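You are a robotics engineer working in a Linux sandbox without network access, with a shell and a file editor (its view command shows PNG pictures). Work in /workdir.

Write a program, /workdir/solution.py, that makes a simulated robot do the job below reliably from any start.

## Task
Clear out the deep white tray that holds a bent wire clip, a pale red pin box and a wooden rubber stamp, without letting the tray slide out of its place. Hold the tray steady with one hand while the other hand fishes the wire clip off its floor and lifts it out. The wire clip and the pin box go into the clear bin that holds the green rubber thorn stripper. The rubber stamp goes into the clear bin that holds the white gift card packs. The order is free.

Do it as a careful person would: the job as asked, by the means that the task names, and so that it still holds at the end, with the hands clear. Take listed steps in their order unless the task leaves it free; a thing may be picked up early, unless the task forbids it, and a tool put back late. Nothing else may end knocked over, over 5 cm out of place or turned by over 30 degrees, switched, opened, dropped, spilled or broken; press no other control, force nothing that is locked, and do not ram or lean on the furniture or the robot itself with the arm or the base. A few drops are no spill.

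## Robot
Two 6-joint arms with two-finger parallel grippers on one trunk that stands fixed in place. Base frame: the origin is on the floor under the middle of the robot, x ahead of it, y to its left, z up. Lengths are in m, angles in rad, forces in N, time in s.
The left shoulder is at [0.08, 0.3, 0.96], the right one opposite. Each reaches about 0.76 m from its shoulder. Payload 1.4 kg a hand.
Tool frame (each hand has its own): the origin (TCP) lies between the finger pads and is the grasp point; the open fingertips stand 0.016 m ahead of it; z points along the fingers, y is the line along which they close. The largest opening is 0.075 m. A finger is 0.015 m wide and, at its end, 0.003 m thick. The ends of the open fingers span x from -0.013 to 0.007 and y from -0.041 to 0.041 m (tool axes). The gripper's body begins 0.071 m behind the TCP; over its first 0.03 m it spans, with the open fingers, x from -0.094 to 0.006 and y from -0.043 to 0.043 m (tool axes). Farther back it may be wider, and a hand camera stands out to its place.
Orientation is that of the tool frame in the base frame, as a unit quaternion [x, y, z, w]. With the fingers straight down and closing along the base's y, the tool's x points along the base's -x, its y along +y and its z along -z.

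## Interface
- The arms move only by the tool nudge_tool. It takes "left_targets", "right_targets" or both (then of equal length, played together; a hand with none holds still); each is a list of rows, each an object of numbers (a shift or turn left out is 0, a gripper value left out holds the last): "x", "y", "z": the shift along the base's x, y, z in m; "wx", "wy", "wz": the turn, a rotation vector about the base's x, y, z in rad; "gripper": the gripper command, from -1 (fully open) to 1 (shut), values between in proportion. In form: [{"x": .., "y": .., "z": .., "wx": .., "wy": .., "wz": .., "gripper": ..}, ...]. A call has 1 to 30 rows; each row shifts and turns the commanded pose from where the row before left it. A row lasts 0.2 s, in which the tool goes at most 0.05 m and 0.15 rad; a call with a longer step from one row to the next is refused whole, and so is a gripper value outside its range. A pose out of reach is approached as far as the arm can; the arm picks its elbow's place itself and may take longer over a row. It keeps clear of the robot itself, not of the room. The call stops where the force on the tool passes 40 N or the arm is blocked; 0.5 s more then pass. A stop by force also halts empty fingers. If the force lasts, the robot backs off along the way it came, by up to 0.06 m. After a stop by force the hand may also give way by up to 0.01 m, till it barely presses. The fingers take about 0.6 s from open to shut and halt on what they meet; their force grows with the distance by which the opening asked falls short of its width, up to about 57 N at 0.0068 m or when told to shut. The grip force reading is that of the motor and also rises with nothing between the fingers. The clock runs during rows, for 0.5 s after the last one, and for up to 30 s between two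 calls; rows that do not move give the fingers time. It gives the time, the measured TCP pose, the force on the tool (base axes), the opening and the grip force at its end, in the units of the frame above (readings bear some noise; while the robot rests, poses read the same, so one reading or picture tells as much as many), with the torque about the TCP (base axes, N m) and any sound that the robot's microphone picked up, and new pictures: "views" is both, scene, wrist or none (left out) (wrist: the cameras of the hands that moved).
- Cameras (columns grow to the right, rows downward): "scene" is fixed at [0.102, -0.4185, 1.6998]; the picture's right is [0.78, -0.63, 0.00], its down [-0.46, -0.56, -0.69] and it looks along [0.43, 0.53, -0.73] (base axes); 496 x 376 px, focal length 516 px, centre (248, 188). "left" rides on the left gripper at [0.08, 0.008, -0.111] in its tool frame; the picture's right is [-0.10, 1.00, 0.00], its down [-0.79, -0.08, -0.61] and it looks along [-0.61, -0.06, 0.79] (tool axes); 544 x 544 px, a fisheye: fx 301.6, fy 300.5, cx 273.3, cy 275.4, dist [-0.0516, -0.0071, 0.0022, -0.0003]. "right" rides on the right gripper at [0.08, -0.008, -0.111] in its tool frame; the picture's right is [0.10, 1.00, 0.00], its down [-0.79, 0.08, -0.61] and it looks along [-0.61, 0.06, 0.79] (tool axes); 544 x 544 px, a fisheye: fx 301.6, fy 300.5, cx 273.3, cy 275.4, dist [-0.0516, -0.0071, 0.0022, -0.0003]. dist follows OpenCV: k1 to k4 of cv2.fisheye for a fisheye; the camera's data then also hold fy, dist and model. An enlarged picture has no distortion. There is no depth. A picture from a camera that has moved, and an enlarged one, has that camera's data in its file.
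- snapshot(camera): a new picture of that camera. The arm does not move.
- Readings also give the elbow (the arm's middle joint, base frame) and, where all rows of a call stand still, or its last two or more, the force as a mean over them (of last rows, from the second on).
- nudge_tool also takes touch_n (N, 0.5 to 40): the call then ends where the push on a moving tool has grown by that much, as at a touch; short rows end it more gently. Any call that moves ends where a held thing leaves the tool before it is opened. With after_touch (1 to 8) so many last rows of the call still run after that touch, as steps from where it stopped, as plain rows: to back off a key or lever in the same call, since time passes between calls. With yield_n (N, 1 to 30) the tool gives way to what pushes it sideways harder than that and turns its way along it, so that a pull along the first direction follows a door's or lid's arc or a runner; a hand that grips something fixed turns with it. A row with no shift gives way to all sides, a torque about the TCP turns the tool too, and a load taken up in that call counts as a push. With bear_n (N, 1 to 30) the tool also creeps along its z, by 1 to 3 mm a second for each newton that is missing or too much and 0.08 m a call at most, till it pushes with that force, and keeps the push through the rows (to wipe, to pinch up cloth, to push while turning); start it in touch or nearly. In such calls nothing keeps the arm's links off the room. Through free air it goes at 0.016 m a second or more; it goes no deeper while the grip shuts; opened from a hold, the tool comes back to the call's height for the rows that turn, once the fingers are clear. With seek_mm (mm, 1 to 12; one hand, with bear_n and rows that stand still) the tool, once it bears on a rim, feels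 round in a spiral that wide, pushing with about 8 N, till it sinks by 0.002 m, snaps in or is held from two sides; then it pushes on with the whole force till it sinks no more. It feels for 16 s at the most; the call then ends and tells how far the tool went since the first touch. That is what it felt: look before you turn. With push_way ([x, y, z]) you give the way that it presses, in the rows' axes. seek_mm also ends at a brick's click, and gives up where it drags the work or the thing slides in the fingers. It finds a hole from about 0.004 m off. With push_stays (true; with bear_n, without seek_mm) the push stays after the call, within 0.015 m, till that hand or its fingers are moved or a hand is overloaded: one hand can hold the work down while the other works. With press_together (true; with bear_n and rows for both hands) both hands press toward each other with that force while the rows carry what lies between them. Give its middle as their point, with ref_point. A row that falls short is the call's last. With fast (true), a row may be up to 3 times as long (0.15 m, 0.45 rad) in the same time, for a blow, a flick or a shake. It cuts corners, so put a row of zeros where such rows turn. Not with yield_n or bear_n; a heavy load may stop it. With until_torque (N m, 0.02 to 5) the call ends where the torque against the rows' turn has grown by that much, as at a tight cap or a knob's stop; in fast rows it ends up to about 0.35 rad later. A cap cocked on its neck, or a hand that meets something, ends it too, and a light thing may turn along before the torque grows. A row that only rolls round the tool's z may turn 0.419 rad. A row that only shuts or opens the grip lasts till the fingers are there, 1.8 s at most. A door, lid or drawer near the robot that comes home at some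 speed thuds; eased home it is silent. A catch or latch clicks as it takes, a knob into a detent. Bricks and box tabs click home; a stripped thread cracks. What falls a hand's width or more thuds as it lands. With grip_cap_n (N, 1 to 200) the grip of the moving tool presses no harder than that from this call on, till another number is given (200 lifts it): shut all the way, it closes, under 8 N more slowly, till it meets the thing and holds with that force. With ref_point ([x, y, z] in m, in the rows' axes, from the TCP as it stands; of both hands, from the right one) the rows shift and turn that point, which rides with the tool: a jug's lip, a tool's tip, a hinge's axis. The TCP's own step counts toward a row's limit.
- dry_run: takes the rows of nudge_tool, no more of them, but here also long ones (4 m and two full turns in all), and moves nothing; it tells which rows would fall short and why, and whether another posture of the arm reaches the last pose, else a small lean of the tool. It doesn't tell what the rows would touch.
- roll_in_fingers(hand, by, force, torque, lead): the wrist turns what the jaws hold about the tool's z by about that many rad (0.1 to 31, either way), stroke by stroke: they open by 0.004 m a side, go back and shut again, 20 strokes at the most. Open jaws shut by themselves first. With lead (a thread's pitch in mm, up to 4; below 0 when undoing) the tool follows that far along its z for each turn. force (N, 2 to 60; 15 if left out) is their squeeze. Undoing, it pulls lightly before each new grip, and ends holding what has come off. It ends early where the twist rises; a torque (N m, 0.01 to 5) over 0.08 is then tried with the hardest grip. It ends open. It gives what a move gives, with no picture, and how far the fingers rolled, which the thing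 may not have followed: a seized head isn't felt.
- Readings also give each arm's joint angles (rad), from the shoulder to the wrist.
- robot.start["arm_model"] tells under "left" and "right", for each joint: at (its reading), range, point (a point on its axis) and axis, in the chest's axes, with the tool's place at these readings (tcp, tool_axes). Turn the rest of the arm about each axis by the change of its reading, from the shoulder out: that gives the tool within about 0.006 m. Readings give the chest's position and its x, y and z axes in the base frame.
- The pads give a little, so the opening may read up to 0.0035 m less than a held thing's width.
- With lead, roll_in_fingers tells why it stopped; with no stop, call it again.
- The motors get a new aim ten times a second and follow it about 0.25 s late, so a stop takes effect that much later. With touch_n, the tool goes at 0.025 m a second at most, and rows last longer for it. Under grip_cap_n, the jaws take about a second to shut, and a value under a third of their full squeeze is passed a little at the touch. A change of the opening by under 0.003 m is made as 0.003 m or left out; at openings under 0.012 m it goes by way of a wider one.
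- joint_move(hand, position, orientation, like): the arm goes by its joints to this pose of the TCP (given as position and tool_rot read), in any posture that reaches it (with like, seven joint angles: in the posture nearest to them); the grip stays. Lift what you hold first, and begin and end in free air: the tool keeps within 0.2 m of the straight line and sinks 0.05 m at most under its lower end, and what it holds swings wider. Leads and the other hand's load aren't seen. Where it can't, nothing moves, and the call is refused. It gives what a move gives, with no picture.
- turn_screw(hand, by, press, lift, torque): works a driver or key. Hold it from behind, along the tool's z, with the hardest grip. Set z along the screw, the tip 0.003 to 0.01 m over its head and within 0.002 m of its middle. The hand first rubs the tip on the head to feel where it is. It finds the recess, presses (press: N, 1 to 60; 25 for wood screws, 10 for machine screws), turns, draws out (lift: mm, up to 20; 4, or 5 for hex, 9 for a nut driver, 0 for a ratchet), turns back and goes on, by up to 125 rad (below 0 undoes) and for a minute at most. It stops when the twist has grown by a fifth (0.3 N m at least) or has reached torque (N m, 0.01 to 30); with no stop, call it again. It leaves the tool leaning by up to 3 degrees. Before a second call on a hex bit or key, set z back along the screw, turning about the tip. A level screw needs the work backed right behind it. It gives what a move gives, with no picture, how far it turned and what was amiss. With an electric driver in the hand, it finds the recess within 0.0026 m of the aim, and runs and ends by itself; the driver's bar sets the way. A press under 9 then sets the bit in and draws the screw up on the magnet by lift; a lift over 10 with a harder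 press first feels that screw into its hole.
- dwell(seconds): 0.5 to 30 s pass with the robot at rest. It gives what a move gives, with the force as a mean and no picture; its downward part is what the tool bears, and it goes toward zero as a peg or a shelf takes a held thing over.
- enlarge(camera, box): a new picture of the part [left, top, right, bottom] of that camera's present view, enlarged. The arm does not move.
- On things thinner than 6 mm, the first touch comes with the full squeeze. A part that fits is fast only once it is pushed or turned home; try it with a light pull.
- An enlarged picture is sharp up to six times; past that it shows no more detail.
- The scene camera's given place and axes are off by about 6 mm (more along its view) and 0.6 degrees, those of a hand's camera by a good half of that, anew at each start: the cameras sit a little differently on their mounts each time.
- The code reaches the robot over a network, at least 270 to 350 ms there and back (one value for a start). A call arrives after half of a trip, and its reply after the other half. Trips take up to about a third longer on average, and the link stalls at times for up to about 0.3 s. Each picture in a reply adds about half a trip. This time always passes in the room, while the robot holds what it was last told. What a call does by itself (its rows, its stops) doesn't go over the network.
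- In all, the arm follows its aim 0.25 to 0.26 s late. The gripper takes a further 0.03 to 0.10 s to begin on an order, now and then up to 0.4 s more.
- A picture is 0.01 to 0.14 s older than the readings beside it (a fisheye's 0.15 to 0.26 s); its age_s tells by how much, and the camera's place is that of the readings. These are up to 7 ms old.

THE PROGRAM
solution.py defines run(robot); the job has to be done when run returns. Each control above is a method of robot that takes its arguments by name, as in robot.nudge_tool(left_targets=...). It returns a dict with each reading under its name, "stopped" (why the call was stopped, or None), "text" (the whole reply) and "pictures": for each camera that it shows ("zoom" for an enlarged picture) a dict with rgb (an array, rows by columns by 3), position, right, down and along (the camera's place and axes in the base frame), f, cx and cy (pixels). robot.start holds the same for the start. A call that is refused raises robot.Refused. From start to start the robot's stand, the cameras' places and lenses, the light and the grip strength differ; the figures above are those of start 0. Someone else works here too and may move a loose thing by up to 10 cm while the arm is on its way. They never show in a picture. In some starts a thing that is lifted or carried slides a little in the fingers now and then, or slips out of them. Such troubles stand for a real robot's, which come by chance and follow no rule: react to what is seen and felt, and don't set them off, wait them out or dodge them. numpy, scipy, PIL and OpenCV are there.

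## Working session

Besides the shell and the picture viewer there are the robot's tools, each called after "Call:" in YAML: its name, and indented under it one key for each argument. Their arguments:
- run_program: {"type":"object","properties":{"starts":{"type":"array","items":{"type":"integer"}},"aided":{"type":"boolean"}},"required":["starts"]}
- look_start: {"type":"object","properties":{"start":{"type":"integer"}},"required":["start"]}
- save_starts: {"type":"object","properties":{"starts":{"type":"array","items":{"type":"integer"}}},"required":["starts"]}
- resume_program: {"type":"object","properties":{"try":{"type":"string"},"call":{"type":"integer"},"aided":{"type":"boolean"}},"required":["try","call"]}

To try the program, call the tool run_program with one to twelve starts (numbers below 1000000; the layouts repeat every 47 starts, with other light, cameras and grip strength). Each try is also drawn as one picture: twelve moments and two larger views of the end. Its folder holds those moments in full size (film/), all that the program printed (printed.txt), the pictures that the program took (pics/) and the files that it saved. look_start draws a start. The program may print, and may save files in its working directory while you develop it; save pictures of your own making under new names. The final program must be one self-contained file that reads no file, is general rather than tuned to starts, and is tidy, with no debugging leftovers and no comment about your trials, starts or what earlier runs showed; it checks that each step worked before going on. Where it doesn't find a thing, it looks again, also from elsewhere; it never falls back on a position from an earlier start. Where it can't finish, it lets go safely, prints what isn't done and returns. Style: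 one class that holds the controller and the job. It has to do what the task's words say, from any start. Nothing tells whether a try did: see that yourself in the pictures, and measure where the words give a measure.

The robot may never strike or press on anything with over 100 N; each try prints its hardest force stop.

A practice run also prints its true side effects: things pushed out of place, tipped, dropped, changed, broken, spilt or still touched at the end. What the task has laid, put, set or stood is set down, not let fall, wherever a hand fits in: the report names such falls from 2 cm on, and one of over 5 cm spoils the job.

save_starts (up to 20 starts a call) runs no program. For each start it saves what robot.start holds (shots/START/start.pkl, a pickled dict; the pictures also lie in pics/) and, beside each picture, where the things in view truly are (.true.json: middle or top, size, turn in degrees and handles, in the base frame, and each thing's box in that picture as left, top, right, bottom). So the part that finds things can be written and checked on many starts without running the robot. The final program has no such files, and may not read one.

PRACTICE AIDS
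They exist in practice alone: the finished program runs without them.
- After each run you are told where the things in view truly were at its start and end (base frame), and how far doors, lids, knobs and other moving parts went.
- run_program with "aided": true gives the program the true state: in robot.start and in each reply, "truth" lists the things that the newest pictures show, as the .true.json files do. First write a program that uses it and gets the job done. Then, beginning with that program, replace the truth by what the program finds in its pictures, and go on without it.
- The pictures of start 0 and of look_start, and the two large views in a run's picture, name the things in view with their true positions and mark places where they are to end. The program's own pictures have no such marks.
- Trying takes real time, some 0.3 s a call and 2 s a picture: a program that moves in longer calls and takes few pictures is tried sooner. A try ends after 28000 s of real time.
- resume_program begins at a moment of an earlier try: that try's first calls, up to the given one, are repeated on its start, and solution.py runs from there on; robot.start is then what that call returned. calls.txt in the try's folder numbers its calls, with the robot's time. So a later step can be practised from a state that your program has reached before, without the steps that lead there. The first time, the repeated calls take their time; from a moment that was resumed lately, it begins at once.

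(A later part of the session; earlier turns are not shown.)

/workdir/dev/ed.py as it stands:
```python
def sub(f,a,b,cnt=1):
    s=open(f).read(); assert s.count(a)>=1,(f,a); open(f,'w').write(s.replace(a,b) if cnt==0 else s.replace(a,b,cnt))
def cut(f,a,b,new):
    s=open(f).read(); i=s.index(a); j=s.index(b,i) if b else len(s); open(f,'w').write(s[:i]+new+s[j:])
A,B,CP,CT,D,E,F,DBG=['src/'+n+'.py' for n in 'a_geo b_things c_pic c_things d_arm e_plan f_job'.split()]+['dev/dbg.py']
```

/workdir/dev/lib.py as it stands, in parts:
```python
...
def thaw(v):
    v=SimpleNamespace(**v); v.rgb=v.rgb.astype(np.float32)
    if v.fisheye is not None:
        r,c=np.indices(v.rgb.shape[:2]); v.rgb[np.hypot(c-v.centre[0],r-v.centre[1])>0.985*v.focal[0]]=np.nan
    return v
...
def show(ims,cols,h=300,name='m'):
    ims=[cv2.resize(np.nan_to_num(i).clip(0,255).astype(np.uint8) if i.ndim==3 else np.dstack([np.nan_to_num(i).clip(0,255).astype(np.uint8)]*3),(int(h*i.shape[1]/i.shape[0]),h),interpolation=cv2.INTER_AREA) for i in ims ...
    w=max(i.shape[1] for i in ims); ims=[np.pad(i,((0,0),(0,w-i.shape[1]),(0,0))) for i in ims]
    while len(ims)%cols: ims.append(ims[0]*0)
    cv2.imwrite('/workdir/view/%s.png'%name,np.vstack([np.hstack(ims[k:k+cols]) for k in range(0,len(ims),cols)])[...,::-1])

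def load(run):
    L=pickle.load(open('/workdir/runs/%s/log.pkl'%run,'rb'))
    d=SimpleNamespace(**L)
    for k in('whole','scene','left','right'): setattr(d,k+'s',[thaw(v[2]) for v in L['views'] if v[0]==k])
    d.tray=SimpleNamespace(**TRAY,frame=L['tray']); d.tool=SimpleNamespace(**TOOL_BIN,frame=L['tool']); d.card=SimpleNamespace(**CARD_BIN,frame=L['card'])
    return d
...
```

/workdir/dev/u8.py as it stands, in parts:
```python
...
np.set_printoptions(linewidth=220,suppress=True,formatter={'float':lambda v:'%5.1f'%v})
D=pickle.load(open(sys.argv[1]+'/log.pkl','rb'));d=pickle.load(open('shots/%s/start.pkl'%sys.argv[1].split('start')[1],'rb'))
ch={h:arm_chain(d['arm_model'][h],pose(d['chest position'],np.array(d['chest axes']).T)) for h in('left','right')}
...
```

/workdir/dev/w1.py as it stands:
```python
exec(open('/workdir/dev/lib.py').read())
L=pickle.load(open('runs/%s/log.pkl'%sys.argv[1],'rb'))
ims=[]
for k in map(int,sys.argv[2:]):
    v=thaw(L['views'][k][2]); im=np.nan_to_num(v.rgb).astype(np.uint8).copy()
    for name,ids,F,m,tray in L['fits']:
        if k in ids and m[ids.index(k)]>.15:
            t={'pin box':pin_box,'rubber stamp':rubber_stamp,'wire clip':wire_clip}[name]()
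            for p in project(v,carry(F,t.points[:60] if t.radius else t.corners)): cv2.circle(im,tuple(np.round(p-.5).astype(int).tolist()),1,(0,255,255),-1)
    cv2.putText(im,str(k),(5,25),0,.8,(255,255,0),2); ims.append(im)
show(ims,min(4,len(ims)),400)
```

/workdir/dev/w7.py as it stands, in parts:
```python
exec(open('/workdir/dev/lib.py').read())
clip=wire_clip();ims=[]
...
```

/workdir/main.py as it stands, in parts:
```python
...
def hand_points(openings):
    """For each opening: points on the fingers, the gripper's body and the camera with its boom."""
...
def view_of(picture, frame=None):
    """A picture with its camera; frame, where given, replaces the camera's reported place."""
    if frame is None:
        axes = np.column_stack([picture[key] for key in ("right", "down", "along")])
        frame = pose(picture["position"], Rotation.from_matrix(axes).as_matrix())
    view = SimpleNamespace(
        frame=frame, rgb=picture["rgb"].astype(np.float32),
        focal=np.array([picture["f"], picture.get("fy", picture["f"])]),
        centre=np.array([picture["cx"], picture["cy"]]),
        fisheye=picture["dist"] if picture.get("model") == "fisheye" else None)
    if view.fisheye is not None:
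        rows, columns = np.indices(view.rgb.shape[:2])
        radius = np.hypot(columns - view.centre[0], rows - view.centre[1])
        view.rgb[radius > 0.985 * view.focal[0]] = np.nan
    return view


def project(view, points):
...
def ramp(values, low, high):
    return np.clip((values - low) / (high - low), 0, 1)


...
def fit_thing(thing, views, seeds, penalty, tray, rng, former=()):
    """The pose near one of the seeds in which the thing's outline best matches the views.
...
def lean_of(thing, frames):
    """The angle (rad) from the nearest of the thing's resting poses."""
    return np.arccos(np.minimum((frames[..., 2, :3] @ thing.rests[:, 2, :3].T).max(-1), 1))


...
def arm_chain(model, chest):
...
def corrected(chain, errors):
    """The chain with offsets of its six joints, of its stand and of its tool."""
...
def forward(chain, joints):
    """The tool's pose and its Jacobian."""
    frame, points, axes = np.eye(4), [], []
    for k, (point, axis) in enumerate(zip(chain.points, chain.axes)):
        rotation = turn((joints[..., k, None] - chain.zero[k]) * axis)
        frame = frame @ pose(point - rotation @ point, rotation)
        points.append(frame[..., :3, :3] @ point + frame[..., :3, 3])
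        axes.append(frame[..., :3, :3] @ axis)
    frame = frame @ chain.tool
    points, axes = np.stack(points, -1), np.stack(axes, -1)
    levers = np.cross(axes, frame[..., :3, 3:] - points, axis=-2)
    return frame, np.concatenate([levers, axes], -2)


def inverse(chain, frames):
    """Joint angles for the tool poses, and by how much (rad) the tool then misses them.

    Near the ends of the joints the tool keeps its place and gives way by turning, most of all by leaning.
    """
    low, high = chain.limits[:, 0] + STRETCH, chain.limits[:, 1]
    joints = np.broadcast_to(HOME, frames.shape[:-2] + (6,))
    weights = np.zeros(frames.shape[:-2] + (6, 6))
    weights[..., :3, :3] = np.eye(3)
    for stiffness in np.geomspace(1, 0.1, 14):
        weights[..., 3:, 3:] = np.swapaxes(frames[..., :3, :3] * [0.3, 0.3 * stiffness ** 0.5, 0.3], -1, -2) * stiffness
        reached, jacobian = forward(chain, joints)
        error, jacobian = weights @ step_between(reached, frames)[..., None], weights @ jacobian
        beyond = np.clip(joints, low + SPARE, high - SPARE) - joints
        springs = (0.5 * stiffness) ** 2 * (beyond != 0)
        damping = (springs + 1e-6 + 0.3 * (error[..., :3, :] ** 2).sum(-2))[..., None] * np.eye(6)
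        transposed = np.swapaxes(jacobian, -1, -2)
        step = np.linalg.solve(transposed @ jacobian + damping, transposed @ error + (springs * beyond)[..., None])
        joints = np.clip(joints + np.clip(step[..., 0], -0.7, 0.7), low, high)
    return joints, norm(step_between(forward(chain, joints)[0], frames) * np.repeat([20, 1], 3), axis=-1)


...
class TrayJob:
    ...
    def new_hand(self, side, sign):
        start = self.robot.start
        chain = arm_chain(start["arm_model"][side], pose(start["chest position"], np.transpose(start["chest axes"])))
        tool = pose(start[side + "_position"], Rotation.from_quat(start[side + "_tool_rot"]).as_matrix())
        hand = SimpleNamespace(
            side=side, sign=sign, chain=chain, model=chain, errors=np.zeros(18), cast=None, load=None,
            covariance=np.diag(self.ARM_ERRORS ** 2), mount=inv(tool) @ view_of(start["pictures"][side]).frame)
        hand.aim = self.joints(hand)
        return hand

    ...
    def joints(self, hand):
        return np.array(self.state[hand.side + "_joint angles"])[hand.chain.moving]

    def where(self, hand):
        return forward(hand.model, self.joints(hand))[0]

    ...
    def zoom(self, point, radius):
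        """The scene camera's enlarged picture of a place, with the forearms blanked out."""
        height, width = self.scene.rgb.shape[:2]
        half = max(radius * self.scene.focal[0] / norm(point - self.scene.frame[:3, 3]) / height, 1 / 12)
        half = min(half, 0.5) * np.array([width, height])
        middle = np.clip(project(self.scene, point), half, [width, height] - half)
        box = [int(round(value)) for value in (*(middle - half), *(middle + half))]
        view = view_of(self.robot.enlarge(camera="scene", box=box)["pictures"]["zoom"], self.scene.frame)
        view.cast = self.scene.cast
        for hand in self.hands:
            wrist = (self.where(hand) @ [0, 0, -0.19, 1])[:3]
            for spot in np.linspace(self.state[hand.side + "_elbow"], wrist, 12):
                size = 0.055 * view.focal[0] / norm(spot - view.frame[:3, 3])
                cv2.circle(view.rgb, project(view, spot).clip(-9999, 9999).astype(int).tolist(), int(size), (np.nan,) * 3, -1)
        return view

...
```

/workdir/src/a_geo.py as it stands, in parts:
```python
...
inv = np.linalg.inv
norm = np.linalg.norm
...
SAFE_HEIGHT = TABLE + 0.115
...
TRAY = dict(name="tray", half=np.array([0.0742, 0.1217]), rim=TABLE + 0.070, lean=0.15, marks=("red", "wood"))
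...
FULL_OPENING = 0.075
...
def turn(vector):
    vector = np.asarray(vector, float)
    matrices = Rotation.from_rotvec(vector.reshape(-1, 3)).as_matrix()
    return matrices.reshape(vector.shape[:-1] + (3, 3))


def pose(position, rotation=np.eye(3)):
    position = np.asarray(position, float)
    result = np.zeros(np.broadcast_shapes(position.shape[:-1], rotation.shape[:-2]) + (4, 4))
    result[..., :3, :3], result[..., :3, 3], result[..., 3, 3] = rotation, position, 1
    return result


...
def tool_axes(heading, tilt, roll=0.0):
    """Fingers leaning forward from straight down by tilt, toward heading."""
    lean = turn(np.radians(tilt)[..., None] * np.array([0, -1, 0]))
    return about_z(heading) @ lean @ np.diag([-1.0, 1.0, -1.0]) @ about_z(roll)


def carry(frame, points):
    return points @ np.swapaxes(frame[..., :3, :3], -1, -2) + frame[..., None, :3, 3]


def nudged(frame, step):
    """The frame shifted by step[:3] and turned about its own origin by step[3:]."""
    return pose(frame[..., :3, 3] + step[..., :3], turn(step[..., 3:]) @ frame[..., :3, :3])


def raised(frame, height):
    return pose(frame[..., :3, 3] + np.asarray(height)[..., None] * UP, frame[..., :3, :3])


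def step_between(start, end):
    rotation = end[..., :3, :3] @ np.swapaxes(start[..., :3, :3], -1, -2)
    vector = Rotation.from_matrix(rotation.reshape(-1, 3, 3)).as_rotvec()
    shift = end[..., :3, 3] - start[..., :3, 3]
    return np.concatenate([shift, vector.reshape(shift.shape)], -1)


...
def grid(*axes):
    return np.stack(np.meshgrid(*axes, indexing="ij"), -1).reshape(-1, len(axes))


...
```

```bash
cd /workdir; python3 - <<'E'
exec(open('dev/lib.py').read())
s=pickle.load(open('shots/0/start.pkl','rb'))
m=s['arm_model']['right']
np.set_printoptions(precision=4)
for k in m: print(k,np.array(m[k]))
print(s['right_elbow'])
E
cat runs/015_start0/log.txt | head -80; ls runs/015_start0 runs/015_start0/pics | head -60
```

```text
at [-0.0061  0.4667  0.      1.6277  1.0442  1.5633 -0.0061]
range [[-2.5831  3.0194]
 [-1.5359  2.0595]
 [ 0.      0.    ]
 [ 0.0349  3.0543]
 [-1.5359  1.5359]
 [ 0.0349  3.1067]
 [-2.0595  2.0595]]
point [[ 0.06   -0.3    -0.0409]
 [ 0.08   -0.3001  0.    ]
 [ 0.08   -0.3001  0.    ]
 [ 0.1988 -0.3008  0.2358]
 [ 0.4409 -0.3023  0.1652]
 [ 0.4807 -0.3026  0.0914]
 [ 0.4413 -0.3021  0.056 ]]
axis [[ 0.      0.      1.    ]
 [ 0.0062  1.      0.    ]
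 [ 0.      0.      0.    ]
 [ 0.0062  1.      0.    ]
 [ 0.0062  1.      0.    ]
 [-1.      0.0062 -0.0029]
 [ 0.003   0.0076 -1.    ]]
slides [False False False False False False False]
tcp [ 0.3977 -0.3011 -0.0752]
tool_axes [[-1.      0.0001 -0.003 ]
 [ 0.0001  1.      0.0076]
 [ 0.003   0.0076 -1.    ]]
[0.1992, -0.3011, 1.1958]
fill bin with the gift cards rubber stamp t0 call 0
survey t0 call 0
   outline tray [-1] 0.86 [528.  66.] 0.0
   outline tray [0] 0.74 [532.  65.] -0.5
  tray sc 124 [534.9  67. ] -0.1
   outline orn stripper [-1] 0.68 [554. 280.] 0.0
   outline orn stripper [1] 0.66 [555. 282.] 0.5
   outline e gift cards [-1] 0.75 [ 552. -140.] 0.0
   outline e gift cards [2] 0.60 [ 553. -139.] 0.0
inspect right bin with the gift cards t10 call 10
  look 3 right call 13 sc 23 [0. 0. 0.] [0. 0. 0.]
  look 4 right call 15 sc 99 [-7.5 -4.9 -5.7] [-0.9  1.  -0. ]
  look 5 right call 17 sc 84 [ 1.6 -4.6  1.6] [ 0.2 -0.2 -0.1]
  look 6 right call 19 sc 107 [-0.2  0.6 -0.5] [ 0.2  0.3 -0.1]
  look 7 right call 21 sc 24 [-0.1  0.2 -0. ] [0. 0. 0.]
   outline e gift cards [2, 5, 6, 7] 0.51 [ 554. -139.] 0.0
find rubber stamp bin with the gift cards t48 call 21
   fit rubber stamp [0, 3, 4] n 38808 [  1 -73 930] yaw -176 lean 0 gap 0 m [88  0 94] 2.0s err [1. 2. 0.] y0 t0
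   fit wire clip [0, 3, 4] n 16632 [ -1  61 911] yaw -1 lean 0 gap -0 m [79 -5 58] 1.1s err [-1.  1.  2.] y90 t3
   fit pin box [0, 3, 4] n 33264 [  0 -15 924] yaw 180 lean 0 gap 0 m [92  0 95] 1.8s err [-0. -0.  0.] y0 t0
transfer right left rubber stamp bin with the gift cards t48 call 21
   grips 27 [  0 -73 963] h-11 t48 o54 w27 c11 | 27 [ -2 -72 959] h-21 t54 o56 w27 c11 | 27 [  2 -73 966] h49 t40 o54 w27 c11 |
   place 30 [ 54 -15 931] h58 t49 perch 0 sink 0 lean 1 cl 10 10
   place 26 [ 51 -17 931] h-14 t41 perch 0 sink 0 lean 1 cl 6 9
   place 24 [ 51 -24 931] h7 t40 perch 0 sink 0 lean 1 cl 4 11
approach right rubber stamp  t48 call 21
  look 8 right call 23 sc 76 [ 0.4  0.3 -0.9] [-0.2  0.  -0. ]
   fit rubber stamp [8, 9] n 3696 [  1 -75 930] yaw -179 lean 0 gap 0 m [82 84] 0.8s err [ 1. -0.  0.] y0 t0
   fit rubber stamp [8, 9, 0, 3, 4] n 1 [  1 -74 930] yaw -178 lean 0 gap 0 m [80 84 87  0 93] 1.0s err [1. 1. 0.] y0 t0
  settle [   0  -73 1011] calls 1 True lack [-1.2  1.2  5.9] lead [-0.7  0.4  2.5] [-2.8, -1.5, -0.6]
  look 10 right call 26 sc 73 [-0.8  1.8 -1. ] [0.1 0.1 0.2]
   fit rubber stamp [10, 11] n 3696 [  1 -77 930] yaw 178 lean 0 gap 0 m [63 70] 0.8s err [ 1. -2.  0.] y0 t0
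   fit rubber stamp [10, 11, 8, 9, 0, 3, 4] n 1 [  1 -75 930] yaw -179 lean 0 gap 0 m [60 70 82 84 86  0 91] 1.4s err [ 1. -0.  0.] y0 t0
   grips 27 [  1 -75 963] h-12 t50 o54 w27 c11 |
pick right rubber stamp  t68 call 27
  grip 54 -> 54.1 0.1 moved [0. 0. 0.]
  settle [   1  -75 1004] calls 0 True lack [ 0.2 -2.7  0. ] lead [-0.6  0.1  2.6] [0.9, 0.3, -1.0]
  settle [  1 -75 985] calls 1 True lack [-0.5  0.   5. ] lead [-1.   0.1  7.6] [9.9, 11.0, 3.7]
  settle [  1 -75 973] calls 1 True lack [ 0.9 -1.8 -1.2] lead [-0.2 -1.7  6.3] [4.7, 4.6, 1.2]
  settle [  1 -75 963] calls 1 True lack [-0.2  0.3  1.8] lead [-0.3 -1.4  8.2] [5.1, 5.8, 1.5]
  grip 0 -> 25.8 26.9 moved [-1.3  0.3  0.8]
   TRUTH stamp [540.  -5. 943.] -> [ 543.   -6. 1042.] 0.0 5
  look 12 right call 34 sc 52 [ 0.2 -0.4 -0.2] [-0.   0.  -0.1]
   fit rubber stamp [12, 13] n 3000 [   5  -77 1029] yaw 179 lean 7 gap 95 m [77 51] 0.8s err [ 4. -1. -2.] y0 t5
  slid [ 0.8 -0.   1.1] [ 1.8 -1.2  0.9] w 0.0258
set_down right bin with the gift cards   t84 call 35
   place 30 [ 52 -14 931] h61 t50 perch 0 sink 0 lean 2 cl 10 9
   TRUTH stamp [ 543.   -6. 1042.] -> [ 544.   -6. 1049.] 1.0 6
   TRUTH stamp [ 544.   -6. 1049.] -> [ 613. -145. 1063.] 71.0 10
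  tray sc 118 [535.1  66.8] -0.0
  look 15 right call 39 sc 94 [-0.8  0.8  1.9] [-0.1 -0.   0. ]
   fit rubber stamp [15, 16] n 3000 [  79 -202 1051] yaw -110 lean 24 gap 110 m [ 90 -17] 0.7s err [ 9. 19. -4.] y71 t10
  slid [-2.4  0.8  5. ] [ -0.3 -11.7   1.8] w 0.0258
   place 23 [ 49 -29 931] h-9 t38 perch 0 sink 0 lean 2 cl 2 11
   TRUTH stamp [ 613. -145. 1062.] -> [ 603. -166. 1059.] 6.0 2
   TRUTH stamp [ 603. -166. 1059.] -> [ 599. -163. 1006.] 5.0 11
   TRUTH stamp [ 599. -163. 1006.] -> [ 598. -166.  983.] 5.0 33
   TRUTH stamp [ 598. -166.  983.] -> [ 594. -167.  984.] 5.0 33
   TRUTH stamp [ 594. -167.  984.] -> [ 586. -164. 1003.] 5.0 34
   TRUTH stamp [ 586. -164. 1003.] -> [ 590. -162.  993.] 5.0 34
  settle [  63 -234 1005] calls 5 True lack [ 2.4 -1.7 -0.5] lead [ 0.9  2.1 -4.4] [1.8, 0.1, 2.4]
   TRUTH stamp [ 590. -162.  993.] -> [ 596. -161.  977.] 7.0 48
   TRUTH stamp [ 594. -162.  977.] -> [ 588. -163.  978.] 8.0 48
  settle [  63 -234  987] calls 3 True lack [0.4 0.3 0.1] lead [-11.   -1.4  -2.8] [9.1, 3.4, 2.9]
   TRUTH stamp [ 588. -163.  978.] -> [ 582. -165.  967.] 9.0 56
   TRUTH stamp [ 582. -165.  967.] -> [ 581. -165.  970.] 9.0 57
   TRUTH stamp [ 581. -165.  970.] -> [ 586. -163.  970.] 10.0 57
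  settle [  63 -234  975] calls 3 True lack [ 0.6  0.  -0.3] lead [ 0.6  1.4 -2.1] [-7.6, -3.7, -3.7]
   TRUTH stamp [ 586. -163.  970.] -> [ 587. -162.  960.] 10.0 57
  settle [  63 -234  965] calls 1 True lack [-0.2 -0.2 -0.2] lead [ 0.4  1.2 -2.3] [-4.1, -0.7, 0.6]
   TRUTH stamp [ 587. -162.  960.] -> [ 607. -158.  927.] -179.0 109
  grip 40 -> 39.9 0.1 moved [0.3 1.8 0. ]
survey t125 call 55
   outline tray [17] 0.72 [536.1  67.8] -0.0
  tray sc 119 [534.9  66.7] -0.0
   outline orn stripper [18] 0.68 [555. 282.] 0.0
   outline e gift cards [19] 0.59 [ 550. -141.] -0.5
inspect right bin with the gift cards t128 call 59
  look 20 right call 61 sc 56 [-0.9 -0.1  0.4] [-0.1  0.1  0.1]
  look 21 right call 64 sc 91 [ 1.3 -1.8  0.5] [-0.1 -0.2 -0.1]
runs/015_start0:
calls.txt
film
film.png
log.pkl
log.txt
pics
printed.txt
solution.py

runs/015_start0/pics:
000_left.json
000_left.png
000_right.json
000_right.png
000_scene.json
000_scene.png
006_scene.json
006_scene.png
007_zoom.json
007_zoom.png
008_scene.json
008_scene.png
009_zoom.json
009_zoom.png
010_scene.json
010_scene.png
011_zoom.json
011_zoom.png
015_right.json
015_right.png
018_right.json
018_right.png
020_right.json
020_right.png
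023_right.json
023_right.png
026_right.json
026_right.png
029_right.json
029_right.png
030_zoom.json
030_zoom.png
033_right.json
033_right.png
034_zoom.json
034_zoom.png
043_right.json
043_right.png
045_zoom.json
045_zoom.png
049_zoom.json
049_zoom.png
050_right.json
050_right.png
051_zoom.json
051_zoom.png
072_zoom.json
072_zoom.png
074_zoom.json
```

```bash
cd /workdir; cat > dev/x1.py <<'E'
exec(open('/workdir/dev/lib.py').read())
def joint_points(chain,joints):
    frame, points = np.eye(4), []
    for k, (point, axis) in enumerate(zip(chain.points, chain.axes)):
        rotation = turn((joints[k] - chain.zero[k]) * axis)
        frame = frame @ pose(point - rotation @ point, rotation)
        points.append(frame[:3, :3] @ point + frame[:3, 3])
    return np.array(points)
ims=[]
for run in sys.argv[1:]:
    L=pickle.load(open('runs/%s/log.pkl'%run,'rb'))
    s=pickle.load(open('shots/%s/start.pkl'%run.split('start')[1],'rb'))
    ch={h:corrected(arm_chain(s['arm_model'][h],pose(s['chest position'],np.transpose(s['chest axes']))),L['err'][h]) for h in('left','right')}
    zs=sorted(glob.glob('runs/%s/pics/*_zoom.png'%run)); vs=[(k,v) for k,v in enumerate(L['views']) if v[0]=='scene']
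    for f,(k,(kind,n,v,_)) in zip(zs,vs):
        if not any(k in ids and len(ids)==2 and F[2,3]>.98 for name,ids,F,m,tray in L['fits']): continue
        r=[e for e in L['log'] if e['n']<=n][-1]['r']
        v=thaw(v); im=cv2.imread(f)[...,::-1].copy(); im[(v.rgb==0).all(-1)]//=2
        for h in ch:
            q=np.array(r[h+'_joint angles'])[[0,1,3,4,5,6]]
            P=joint_points(ch[h],q)[2:]
            px=project(v,P).astype(int)
            for a,b in zip(px[:-1],px[1:]): cv2.line(im,a.tolist(),b.tolist(),(255,0,0),2)
            for a in px: cv2.circle(im,a.tolist(),4,(0,255,0),-1)
        cv2.putText(im,str(k),(5,25),0,.8,(255,255,0),2); ims.append(im)
show(ims,4,300)
E
python3 dev/x1.py 015_start0 015_start3
```

```text
(no output)
```

View /workdir/view/m.png

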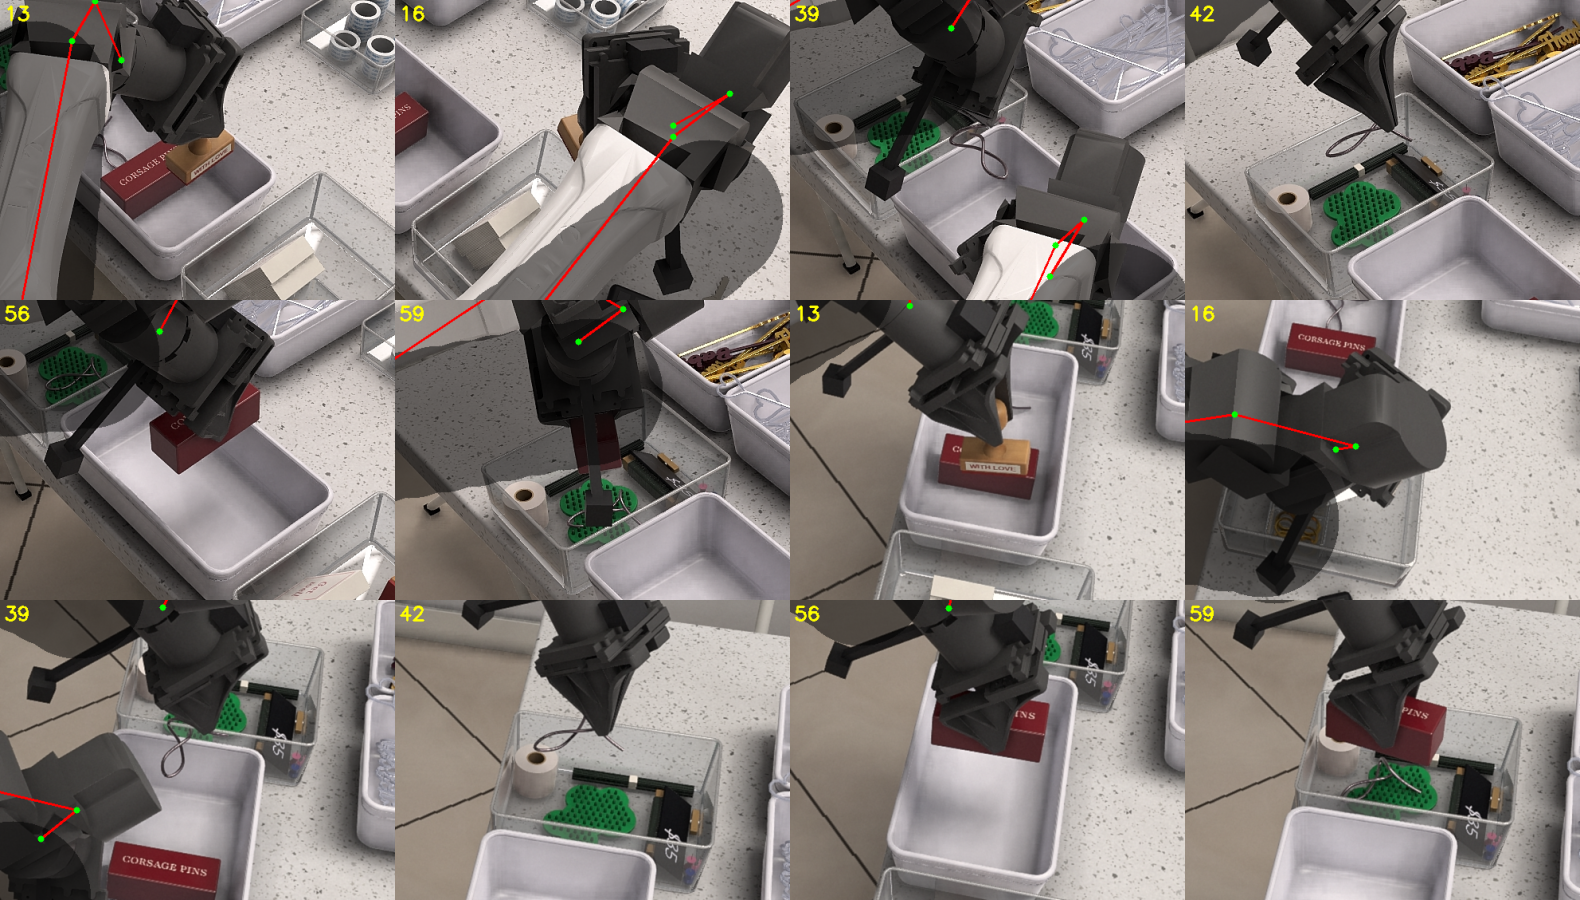

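```bash
cd /workdir; cp -r src src_v4; python3 - <<'E'
exec(open('dev/ed.py').read())
sub(D,'''    """The tool's pose and its Jacobian."""''','''    """The tool's pose, its Jacobian, and the places of the joints."""''')
sub(D,'''    points, axes = np.stack(points, -1), np.stack(axes, -1)
    levers = np.cross(axes, frame[..., :3, 3:] - points, axis=-2)
    return frame, np.concatenate([levers, axes], -2)''','''    axes = np.stack(axes, -1)
    levers = np.cross(axes, frame[..., :3, 3:] - np.stack(points, -1), axis=-2)
    return frame, np.concatenate([levers, axes], -2), points''')
sub(D,"reached, jacobian = forward(chain, joints)","reached, jacobian, _ = forward(chain, joints)")
cut(F,"            wrist = (self.where(hand) @ [0, 0, -0.19, 1])[:3]","        return view",'''            elbow, wrist = forward(hand.model, self.joints(hand))[2][2:4]
            for spot in np.linspace(elbow, wrist, 20)[:-2]:
                size = 0.052 * view.focal[0] / norm(spot - view.frame[:3, 3])
                pixel = project(view, spot).clip(-9999, 9999).astype(int).tolist()
                cv2.circle(view.rgb, pixel, int(size), (np.nan,) * 3, -1)
''')
E
cat > dev/x2.py <<'E'
exec(open('/workdir/dev/lib.py').read())
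# builds the set of in-hand cases
cases=[]
for run in sys.argv[1:]:
    L=pickle.load(open('runs/%s/log.pkl'%run,'rb'))
    s=pickle.load(open('shots/%s/start.pkl'%run.split('start')[1],'rb'))
    ch={h:corrected(arm_chain(s['arm_model'][h],pose(s['chest position'],np.transpose(s['chest axes']))),L['err'][h]) for h in('left','right')}
    zs=sorted(glob.glob('runs/%s/pics/*_zoom.png'%run)); ks=[k for k,v in enumerate(L['views']) if v[0]=='scene']; zf=dict(zip(ks,zs))
    last={}
    for name,ids,F,m,tray in L['fits']:
        if len(ids)==2 and F[2,3]>.98 and L['views'][ids[0]][0]!='scene':
            side,n,v,T=L['views'][ids[0]]
            r=[e for e in L['log'] if e['n']<=n][-1]['r']
            z=dict(L['views'][ids[1]][2]); z['rgb']=cv2.imread(zf[ids[1]])[...,::-1].copy(); zz=thaw(z)
            mask=np.zeros(z['rgb'].shape[:2],np.uint8)
            for h in ch:
                q=np.array(r[h+'_joint angles'])[[0,1,3,4,5,6]]
                e,w=forward(ch[h],q)[2][2:4]
                for spot in np.linspace(e,w,20)[:-2]:
                    cv2.circle(mask,project(zz,spot).clip(-9999,9999).astype(int).tolist(),int(.052*zz.focal[0]/norm(spot-zz.frame[:3,3])),1,-1)
            # the pose at the grip
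            g=[i for i,e in enumerate(L['log']) if e['n']<n and e['h']==side and e['o'].get('grip_cap_n') in(30,25,15)][-1]
            held=inv(L['log'][g-1]['T'])@last[name]
            t=r.get('truth') or []; t=t.get('things',[]) if isinstance(t,dict) else t
            tr={}
            for e in L['log']:
                if e['n']<=n:
                    t=e['r'].get('truth') or []; t=t.get('things',[]) if isinstance(t,dict) else t
                    tr.update({x['name']:x for x in t})
            tt=[x for k,x in tr.items() if k.split()[-1]==name.split()[-1] and k in('rubber stamp','bent wire clip','pin box')][0]
            cases.append(dict(run=run,name=name,ids=ids,v=v,z=z,mask=mask,T=T,held=held,F=F,tray=tray,truth=tt,ttray=tr['ribbon tray']))
        elif len(ids)>3 and F[2,3]<.98: last[name]=F
pickle.dump(cases,open('dev/held.pkl','wb')); print(len(cases))
E
python3 dev/x2.py 014_start0 014_start1 015_start0 015_start2 015_start3 015_start4 015_start5 015_start6
cat > dev/x3.py <<'E'
exec(open('/workdir/dev/lib.py').read())
C=pickle.load(open('dev/held.pkl','rb')); rng=np.random.default_rng(0)
SL=TrayJob.SLIDE; ims=[]
for c in C:
    thing={'pin box':pin_box,'rubber stamp':rubber_stamp,'wire clip':wire_clip}[c['name']]()
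    v,z=thaw(c['v']),thaw(c['z']); z.rgb[c['mask']>0]=np.nan
    tool,held=c['T'],c['held']; tray=SimpleNamespace(**TRAY,frame=c['tray'])
    def slid(frames): return 0.01*((step_between(np.eye(4), inv(tool) @ frames @ inv(held)) / SL) ** 2).sum(-1)
    seeds = tool @ nudged(np.eye(4), 1.3 * SL * rng.normal(size=(3000, 6))) @ held
    fit=fit_thing(thing,[v,z],seeds,slid,tray,rng)
    kept=fit_thing(thing,[v,z],(tool@held)[None],lambda f:100*slid(f),tray,rng)
    def err(F):
        p=carry(F,thing.points);mid=(p.min(0)+p.max(0))/2
        return '%s l%.0f'%(((mid-c['tray'][:3,3]*[1,1,0]-(np.array(c['truth']['centre'])-np.array(c['ttray']['centre'])*[1,1,0]))*1e3).round(),np.degrees(lean_of(thing,F)))
    d=step_between(np.eye(4),inv(tool)@fit.frame@inv(held))
    print(c['run'][2:],c['name'][-5:],c['ids'][0],'t',c['truth']['tilt'],'| kept',err(tool@held),(kept.matches*100).round(),'| fit',err(fit.frame),(fit.matches*100).round(),(d[:3]*1e3).round(),np.degrees(d[3:]).round())
E
python3 dev/x3.py
```

```text
50
4_start0 stamp 27 t 10 | kept [26. 41.  1.] l11 [71.  0.] | fit [17. 35.  6.] l15 [79.  0.] [  5.   1. -11.] [-4. -4.  1.]
4_start0 stamp 30 t 30 | kept [13. 45.  9.] l31 [ 71. -36.] | fit [ 5. 22.  3.] l5 [73. -5.] [  2.   1. -14.] [ 0. 36.  3.]
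4_start0 stamp 32 t 45 | kept [ 25. -30. -25.] l18 [71. -7.] | fit [ 21. -21. -16.] l20 [66. -1.] [  4.  -1. -11.] [-5.  4. -5.]
4_start0 stamp 34 t 14 | kept [56. 13. -3.] l7 [62. -0.] | fit [37. 15.  3.] l7 [69.  0.] [  5.   2. -14.] [-7.  8.  4.]
4_start0  clip 55 t 0 | kept [ 4.  1. -0.] l1 [49. 26.] | fit [ 2. -0.  0.] l5 [75. 49.] [ 2.  2. -3.] [ 6. -3.  5.]
4_start0  clip 58 t 9 | kept [ 5.  3. -1.] l9 [59. 50.] | fit [ 4.  3. -1.] l8 [79. 69.] [ 2.  2. -0.] [ 5. -0.  4.]
4_start0 n box 71 t 3 | kept [ 2. -1.  1.] l3 [60. 63.] | fit [ 3.  0. -1.] l4 [63. 63.] [1. 1. 2.] [-1. -0. -0.]
4_start0 n box 74 t 0 | kept [ 1.  3. -0.] l1 [53. 56.] | fit [ 2.  4. -2.] l2 [53. 57.] [-0. -0.  3.] [-0. -2.  1.]
4_start1 stamp 11 t 11 | kept [ 4. -1.  0.] l11 [71. 86.] | fit [1. 1. 1.] l9 [74. 95.] [-1.  2.  2.] [-2.  3.  0.]
4_start1 stamp 14 t 11 | kept [-1. -5. -1.] l11 [68. 57.] | fit [ 3. -3. -1.] l9 [72. 62.] [-1.  1.  3.] [-2.  2.  1.]
4_start1  clip 35 t 8 | kept [ 5.  1. -1.] l10 [39. 43.] | fit [ 3.  2. -1.] l10 [78. 55.] [ 2.  2. -1.] [9. 1. 7.]
4_start1  clip 38 t 5 | kept [5. 9. 1.] l4 [43. 29.] | fit [4. 8. 0.] l2 [81. 47.] [1. 2. 0.] [ 8. -1.  6.]
4_start1 n box 51 t 8 | kept [-1. -1. -0.] l8 [74. 69.] | fit [-2. -2. -1.] l7 [76. 69.] [ 1. -1.  0.] [1. 1. 0.]
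4_start1 n box 54 t 2 | kept [ 2. -1. -0.] l2 [75. 61.] | fit [ 0. -1. -1.] l3 [75. 62.] [ 2. -0. -0.] [0. 1. 0.]
5_start0 stamp 12 t 5 | kept [ 2. -1. -1.] l6 [76. 50.] | fit [ 4. -1. -2.] l7 [77. 51.] [1. 0. 1.] [ 2. -2.  1.]
5_start0 stamp 15 t 10 | kept [ 2.  4. -1.] l11 [79.  7.] | fit [ 2.  3. -2.] l13 [78.  8.] [ 2. -0. -2.] [ 2. -2.  1.]
5_start0  clip 38 t 1 | kept [ 2. -0. -1.] l1 [51. 22.] | fit [2. 0. 1.] l3 [72. 70.] [ 0.  2. -3.] [ 6. -2.  5.]
5_start0  clip 41 t 11 | kept [ 2. -4. -3.] l12 [48. 52.] | fit [ 0. -6. -2.] l12 [73. 68.] [-1. -1. -1.] [5. 1. 6.]
5_start0 n box 55 t 4 | kept [ 0. -0.  1.] l4 [56. 57.] | fit [ 2.  0. -1.] l5 [58. 58.] [-0.  0.  3.] [-2. -1.  1.]
5_start0 n box 58 t 12 | kept [-1.  3.  1.] l12 [60. 29.] | fit [-1.  2.  0.] l10 [60. 30.] [ 1. -0. -0.] [-0.  2.  0.]
5_start2 stamp 12 t 10 | kept [ 3.  2. -0.] l9 [74. 45.] | fit [ 4. -0. -2.] l13 [69. 46.] [ 3.  0. -2.] [ 0. -4. -2.]
5_start2 stamp 15 t 9 | kept [ 5. -3. -1.] l9 [71. 94.] | fit [ 3. -2. -1.] l8 [68. 99.] [ 1.  2. -1.] [-0.  1. -2.]
5_start2  clip 38 t 17 | kept [-2.  2. -8.] l5 [27. 43.] | fit [-2. -1. -7.] l19 [79. 65.] [-0.  2. -2.] [ 10.  -3. -14.]
5_start2  clip 41 t 0 | kept [ 6. -0. -8.] l17 [32. 35.] | fit [ 2.  1. -4.] l11 [70. 44.] [-2.  1.  3.] [  8.  11. -13.]
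5_start2 n box 55 t 1 | kept [ 1. -2. -1.] l1 [66. 68.] | fit [ 1.  0. -3.] l4 [68. 68.] [2. 2. 2.] [-1.  5. -1.]
5_start2 n box 58 t 1 | kept [ 1. -3. -1.] l1 [67. 72.] | fit [ 2. -1. -1.] l0 [68. 75.] [-0.  2. -0.] [-1.  1. -1.]
5_start3 stamp 12 t 10 | kept [ 3. -1. -6.] l9 [67. 52.] | fit [ 4. -2. -3.] l10 [75. 53.] [-3.  1. -2.] [ 2. -1. -2.]
5_start3 stamp 15 t 14 | kept [ 2.  4. -7.] l13 [63. -3.] | fit [ 6.  5. -3.] l17 [83. -5.] [-3.  1. -3.] [ 3. -4. -2.]
5_start3  clip 38 t 2 | kept [ 5.  1. -2.] l2 [58.  7.] | fit [ 2. -1. -0.] l4 [77. 60.] [ 3.  1. -4.] [7. 0. 4.]
5_start3  clip 41 t 3 | kept [10.  8. -0.] l3 [60. 17.] | fit [ 6. 11.  1.] l1 [69. 71.] [-0. -1. -0.] [7. 0. 6.]
5_start3 n box 55 t 0 | kept [ 1.  0. -3.] l0 [57. 51.] | fit [ 1. -0. -1.] l1 [63. 51.] [-1. -0. -2.] [-0.  1. -1.]
5_start3 n box 58 t 3 | kept [2. 1. 2.] l2 [64. 61.] | fit [ 2.  0. -0.] l2 [71. 63.] [ 1. -1.  2.] [-0. -3. -0.]
5_start4 stamp 24 t 14 | kept [3. 1. 2.] l10 [73. 57.] | fit [ 4.  1. -2.] l15 [75. 60.] [ 4. -0.  1.] [ 1. -4. -0.]
5_start4 stamp 27 t 16 | kept [ 7. -3.  1.] l12 [64. 80.] | fit [ 9. -3. -0.] l13 [67. 82.] [0. 0. 2.] [ 0. -1.  0.]
5_start4  clip 50 t 9 | kept [ 2.  1. -3.] l8 [46. 56.] | fit [ 3.  1. -3.] l11 [80. 73.] [-0.  1. -1.] [ 4. -3.  5.]
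5_start4  clip 53 t 4 | kept [3. 9. 0.] l3 [58. 58.] | fit [4. 6. 0.] l1 [89. 75.] [-2.  1.  1.] [ 4. -2.  6.]
5_start4 n box 67 t 5 | kept [ 4. -0.  2.] l5 [73. 67.] | fit [-0. -0. -0.] l5 [77. 69.] [ 4.  0. -2.] [-1.  0.  0.]
5_start4 n box 70 t 1 | kept [ 4. -1.  2.] l1 [75. 67.] | fit [-1.  0.  1.] l1 [76. 71.] [ 4. -0. -2.] [-1.  0.  1.]
5_start5 stamp 12 t 8 | kept [ 2.  3. -6.] l9 [65. 47.] | fit [ 3. -1. -3.] l14 [65. 48.] [ 2. -1. -7.] [-0. -5. -2.]
5_start5 stamp 15 t 10 | kept [ 8.  0. -5.] l11 [62. 35.] | fit [ 7. -2. -2.] l13 [64. 36.] [-1. -1. -5.] [ 1. -2. -0.]
5_start5  clip 38 t 4 | kept [ 2.  0. -4.] l5 [60. 30.] | fit [ 2.  1. -2.] l6 [82. 75.] [-1.  3. -2.] [ 6. -0.  3.]
5_start5  clip 41 t 2 | kept [ 2.  6. -3.] l4 [70. 56.] | fit [2. 5. 0.] l2 [88. 69.] [-1.  2. -1.] [ 7. -1.  2.]
5_start5 n box 55 t 7 | kept [-1. -1. -1.] l7 [56. 61.] | fit [ 1. -1.  0.] l6 [61. 62.] [-2.  0.  1.] [ 0.  1. -0.]
5_start5 n box 58 t 2 | kept [-1. -0. -2.] l2 [57. 71.] | fit [-0.  0. -1.] l4 [61. 71.] [-1.  0. -1.] [ 1.  1. -1.]
5_start6 stamp 12 t 8 | kept [ 3. -1. -2.] l8 [75. 38.] | fit [ 4. -1. -3.] l8 [75. 39.] [0. 0. 1.] [ 2. -0.  1.]
5_start6 stamp 15 t 12 | kept [ 3.  5. -3.] l12 [ 79. -11.] | fit [ 2.  3. -3.] l12 [ 78. -10.] [ 1.  0. -2.] [2. 0. 1.]
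5_start6  clip 38 t 1 | kept [ 4.  0. -0.] l1 [37. 12.] | fit [ 4.  2. -1.] l3 [80. 76.] [ 1.  2. -0.] [ 7. -2.  7.]
5_start6  clip 41 t 6 | kept [ 3. -2.  1.] l5 [39. 39.] | fit [ 4. -4.  0.] l6 [83. 54.] [0. 2. 1.] [ 7. -3.  5.]
5_start6 n box 55 t 0 | kept [ 2.  0. -2.] l0 [59. 45.] | fit [ 1.  0. -1.] l2 [62. 46.] [-0.  0. -2.] [-2. -0. -0.]
5_start6 n box 58 t 1 | kept [ 4.  1. -1.] l1 [62. 52.] | fit [ 3.  1. -0.] l1 [65. 53.] [ 0. -0. -1.] [-1. -0. -1.]
```

```bash
cd /workdir; grep -n -B12 SETBACK runs/015_start4/log.txt | cut -c1-170 | head -30; cat dev/w2.py; python3 dev/w2.py 015_start4 26-42
```

```text
26-  look 8 right call 22 sc 85 [ 0.8 -1.9  0.5] [-0.2 -0.  -0.3]
27-   fit rubber stamp [8, 9] n 3696 [  0 -73 930] yaw 178 lean 0 gap 0 m [66 76] 0.7s err [0. 2. 0.] y0 t0
28-   fit rubber stamp [8, 9, 0, 3, 4] n 1 [  0 -75 930] yaw -179 lean 0 gap 0 m [66 76 76 52 91] 1.0s err [0. 0. 0.] y0 t0
29-  settle [   0  -75 1008] calls 1 True lack [-0.9 -0.9 -5. ] lead [-0.   2.2 -5.1] [0.9, -0.4, 1.4]
30-  look 10 right call 25 sc 82 [-0.2  0.8  0.2] [-0.1 -0.   0. ]
31-   fit rubber stamp [10, 11] n 3696 [  0 -74 930] yaw 180 lean 0 gap 0 m [64 75] 0.8s err [0. 1. 0.] y0 t0
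32-   fit rubber stamp [10, 11, 8, 9, 0, 3, 4] n 1 [  0 -75 930] yaw -179 lean 0 gap 0 m [63 75 66 76 76 52 90] 1.3s err [-0.  0.  0.] y0 t0
33-   grips 28 [  0 -75 960] h65 t34 o56 w27 c11 |
34-pick right rubber stamp  t66 call 26
35-  grip 56 -> 57.1 0.2 moved [0. 0. 0.]
36-  settle [   0  -75 1013] calls 0 True lack [-0.3 -1.7  0. ] lead [-0.   2.2 -5.1] [-0.2, 0.2, 0.4]
37-  settle [   0  -75 1000] calls 8 False lack [  0.3   0.3 -12.1] lead [ 0.7  0.2 -4.1] [-11.5, -2.5, -6.7]
38:SETBACK in pick the hand did not get down to the rubber stamp
39:SETBACK in transfer the hand did not get down to the rubber stamp
40:SETBACK in fill the hand did not get down to the rubber stamp
exec(open('/workdir/dev/lib.py').read())
L=pickle.load(open('runs/%s/log.pkl'%sys.argv[1],'rb'))
for a in sys.argv[2:]:
  lo,hi=map(int,a.split('-'))
  for e in L['log']:
    if lo<=e['n']<=hi:
        h=e['h'];print(e['n'],h[0],'rows',len(e['aims']),'aim',e['A'][:3,3]*1e3,'lag',step_between(e['A'],e['T'])[:3]*1e3,np.degrees(step_between(e['A'],e['T'])[3:]),'daim',np.degrees(e['aims'][-1]-e['a0']),'qlag',np.degrees(e['q']-e['aims'][-1]),'t%.1f'%e['r']['time_s'],e['op'] or '')
27 r rows 1 aim [ 535.1 -105.9 1007.9] lag [ 0.  -2.2  5.1] [ 0.4 -0.4 -0.2] daim [0. 0. 0. 0. 0. 0.] qlag [-0.3 -0.7  0.2 -0.1 -0.3 -0. ] t70.3 0.05641475483060493
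28 r rows 5 aim [ 534.8 -107.5  994.7] lag [-1.  -1.3 -6.5] [-0.2  1.2 -0.5] daim [-0.2 -2.1  6.9 -4.2 -0.4 -1.1] qlag [-0.1  0.6  0.1  0.3  0.   0.5] t72.2 
29 r rows 4 aim [ 535.8 -108.5 1006.2] lag [-0.2 -1.1  6.5] [ 0.3 -0.8 -0.3] daim [-0.1  2.7 -7.7  5.  -0.1 -0.1] qlag [-0.1 -1.2  1.  -0.7  0.1  0.2] t73.8 
30 r rows 5 aim [ 535.  -108.6  993.2] lag [-1.1 -0.4 -6.7] [-0.3  1.1 -0.2] daim [ 0.  -2.9  8.4 -5.5  0.   0. ] qlag [0.  0.6 0.2 0.2 0.1 0.2] t75.7 
31 r rows 5 aim [ 535.9 -109.3 1006.4] lag [-0.9 -0.6  4.5] [ 0.1 -0.6 -0.1] daim [-0.1  2.9 -8.5  5.6 -0.1 -0.1] qlag [ 0.  -1.1  1.  -0.6  0.2  0.1] t77.5 
32 r rows 4 aim [ 535.7 -109.2  995.2] lag [-1.1  0.3 -7.8] [-0.4  1.2 -0.1] daim [ 0.  -2.3  7.  -4.6  0.   0. ] qlag [ 0.1  0.9 -0.1  0.4  0.1  0.2] t79.2 
33 r rows 4 aim [ 535.9 -110.1 1007.5] lag [-0.6  0.3  5.7] [ 0.  -0.8 -0.1] daim [-0.1  2.2 -7.   4.7 -0.1 -0.1] qlag [ 0.1 -1.   0.6 -0.4  0.3  0.2] t80.8 
34 r rows 5 aim [ 535.4 -110.   994.1] lag [-0.5  0.1 -8. ] [-0.5  1.2 -0.1] daim [ 0.1 -2.6  8.  -5.3  0.1  0. ] qlag [ 0.1  1.1 -0.4  0.5  0.2  0.2] t82.7 
35 r rows 4 aim [ 535.3 -109.8 1007.7] lag [-0.7 -0.2  4.1] [ 0.  -0.5 -0.1] daim [ 0.   2.6 -8.   5.4 -0.   0. ] qlag [ 0.1 -0.8  0.6 -0.3  0.2  0.1] t84.4 
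36 r rows 2 aim [ 535.3 -109.9 1029.1] lag [ 0.9 -0.1 -8.4] [-0.7  0.9  0.2] daim [-0.8 -2.1 -0.  -0.7 -2.5  0.6] qlag [ 0.1  1.2 -0.6  0.5  0.3 -0.3] t85.6 
37 r rows 12 aim [ 350. -300. 1060.] lag [1.3 0.2 1. ] [-0.   0.4  0.6] daim [-15.  -69.7  81.5 -29.1  28.6  42.8] qlag [-0.2  0.7 -0.9  0.6 -0.6 -0.6] t88.9 0.075
41 r rows 15 aim [ 455.7   81.2 1048.4] lag [ 0.8 -3.   4.2] [ 0.9 -0.1 -0.4] daim [  49.7   67.2  -75.5   24.8    8.8 -102.5] qlag [-0.4 -1.2  1.3 -0.8 -0.5  0.2] t97.7 0.075
42 r rows 1 aim [ 455.7   81.2 1048.4] lag [ 0.8 -3.   4.2] [ 0.9 -0.1 -0.4] daim [0. 0. 0. 0. 0. 0.] qlag [-0.4 -1.2  1.3 -0.8 -0.5  0.2] t98.7 
```

```bash
cd /workdir; cat > dev/x4.py <<'E'
exec(open('/workdir/dev/lib.py').read())
for st in (0,1,2,4):
    s=pickle.load(open('shots/%d/start.pkl'%st,'rb'))
    j=TrayJob(SimpleNamespace(start=s))
    for y0 in (.07,-.03):
      for hand in j.hands:
        out=[]
        for e in ([-0.06, -0.05, 0.2],[-0.1,-.03,.19],[-.13,-.03,.19],[-.13,0,.19],[-.15,-.03,.2],[-0.07, 0.13, 0.2]):
            tray=pose([.535,y0,.97]); eye=tray[:3,3]+np.array(e)*[1,hand.sign,1]
            sights=[carry(tray,grid([-1,0,1],[-1,0,1],[-1])*[*TRAY['half'],.03])]
            axes = tool_axes(*grid(np.arange(-90, 91, 15.0), np.arange(20, 71, 10.0), np.arange(-120, 121, 30.0)).T)
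            tools = pose(eye - axes @ hand.mount[:3, 3], axes)
            lift = np.maximum(SAFE_HEIGHT - carry(tools, hand_points(FULL_OPENING))[..., 2].min(-1), 0)
            tools = raised(tools, lift)
            joints, strain = inverse(hand.model, tools)
            rays = carry(inv(tools @ hand.mount), np.vstack(sights))
            rays /= norm(rays, axis=-1, keepdims=True)
            missed = (ramp(rays[..., 2], 0.75, 0.5) + ramp(rays[..., 1], -0.2, 0.2)).mean(-1)
            cost = missed + 0.03 * norm(joints - hand.aim, axis=1) + 5 * lift + 10 * strain
            k=cost.argmin(); out.append('%.2f/%.2f/%.2f'%(missed[k],lift[k],strain[k]))
        if st==0: print(st,y0,hand.side,out)
E
python3 dev/x4.py; python3 dev/w1.py 015_start0 3 4 5 6 7 8 10 12
```

```text
0 0.07 left ['0.36/0.00/0.00', '0.31/0.00/0.00', '0.25/0.00/0.00', '0.21/0.00/0.00', '0.13/0.00/0.00', '0.17/0.00/0.00']
0 0.07 right ['0.91/0.00/0.00', '0.40/0.00/0.00', '0.31/0.00/0.00', '0.30/0.00/0.00', '0.28/0.00/0.00', '0.10/0.00/0.00']
0 -0.03 left ['0.67/0.00/0.00', '0.35/0.00/0.00', '0.31/0.00/0.00', '0.26/0.00/0.00', '0.25/0.00/0.00', '0.10/0.00/0.00']
0 -0.03 right ['0.46/0.00/0.00', '0.35/0.00/0.00', '0.27/0.00/0.00', '0.25/0.00/0.00', '0.23/0.00/0.00', '0.17/0.00/0.00']
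```

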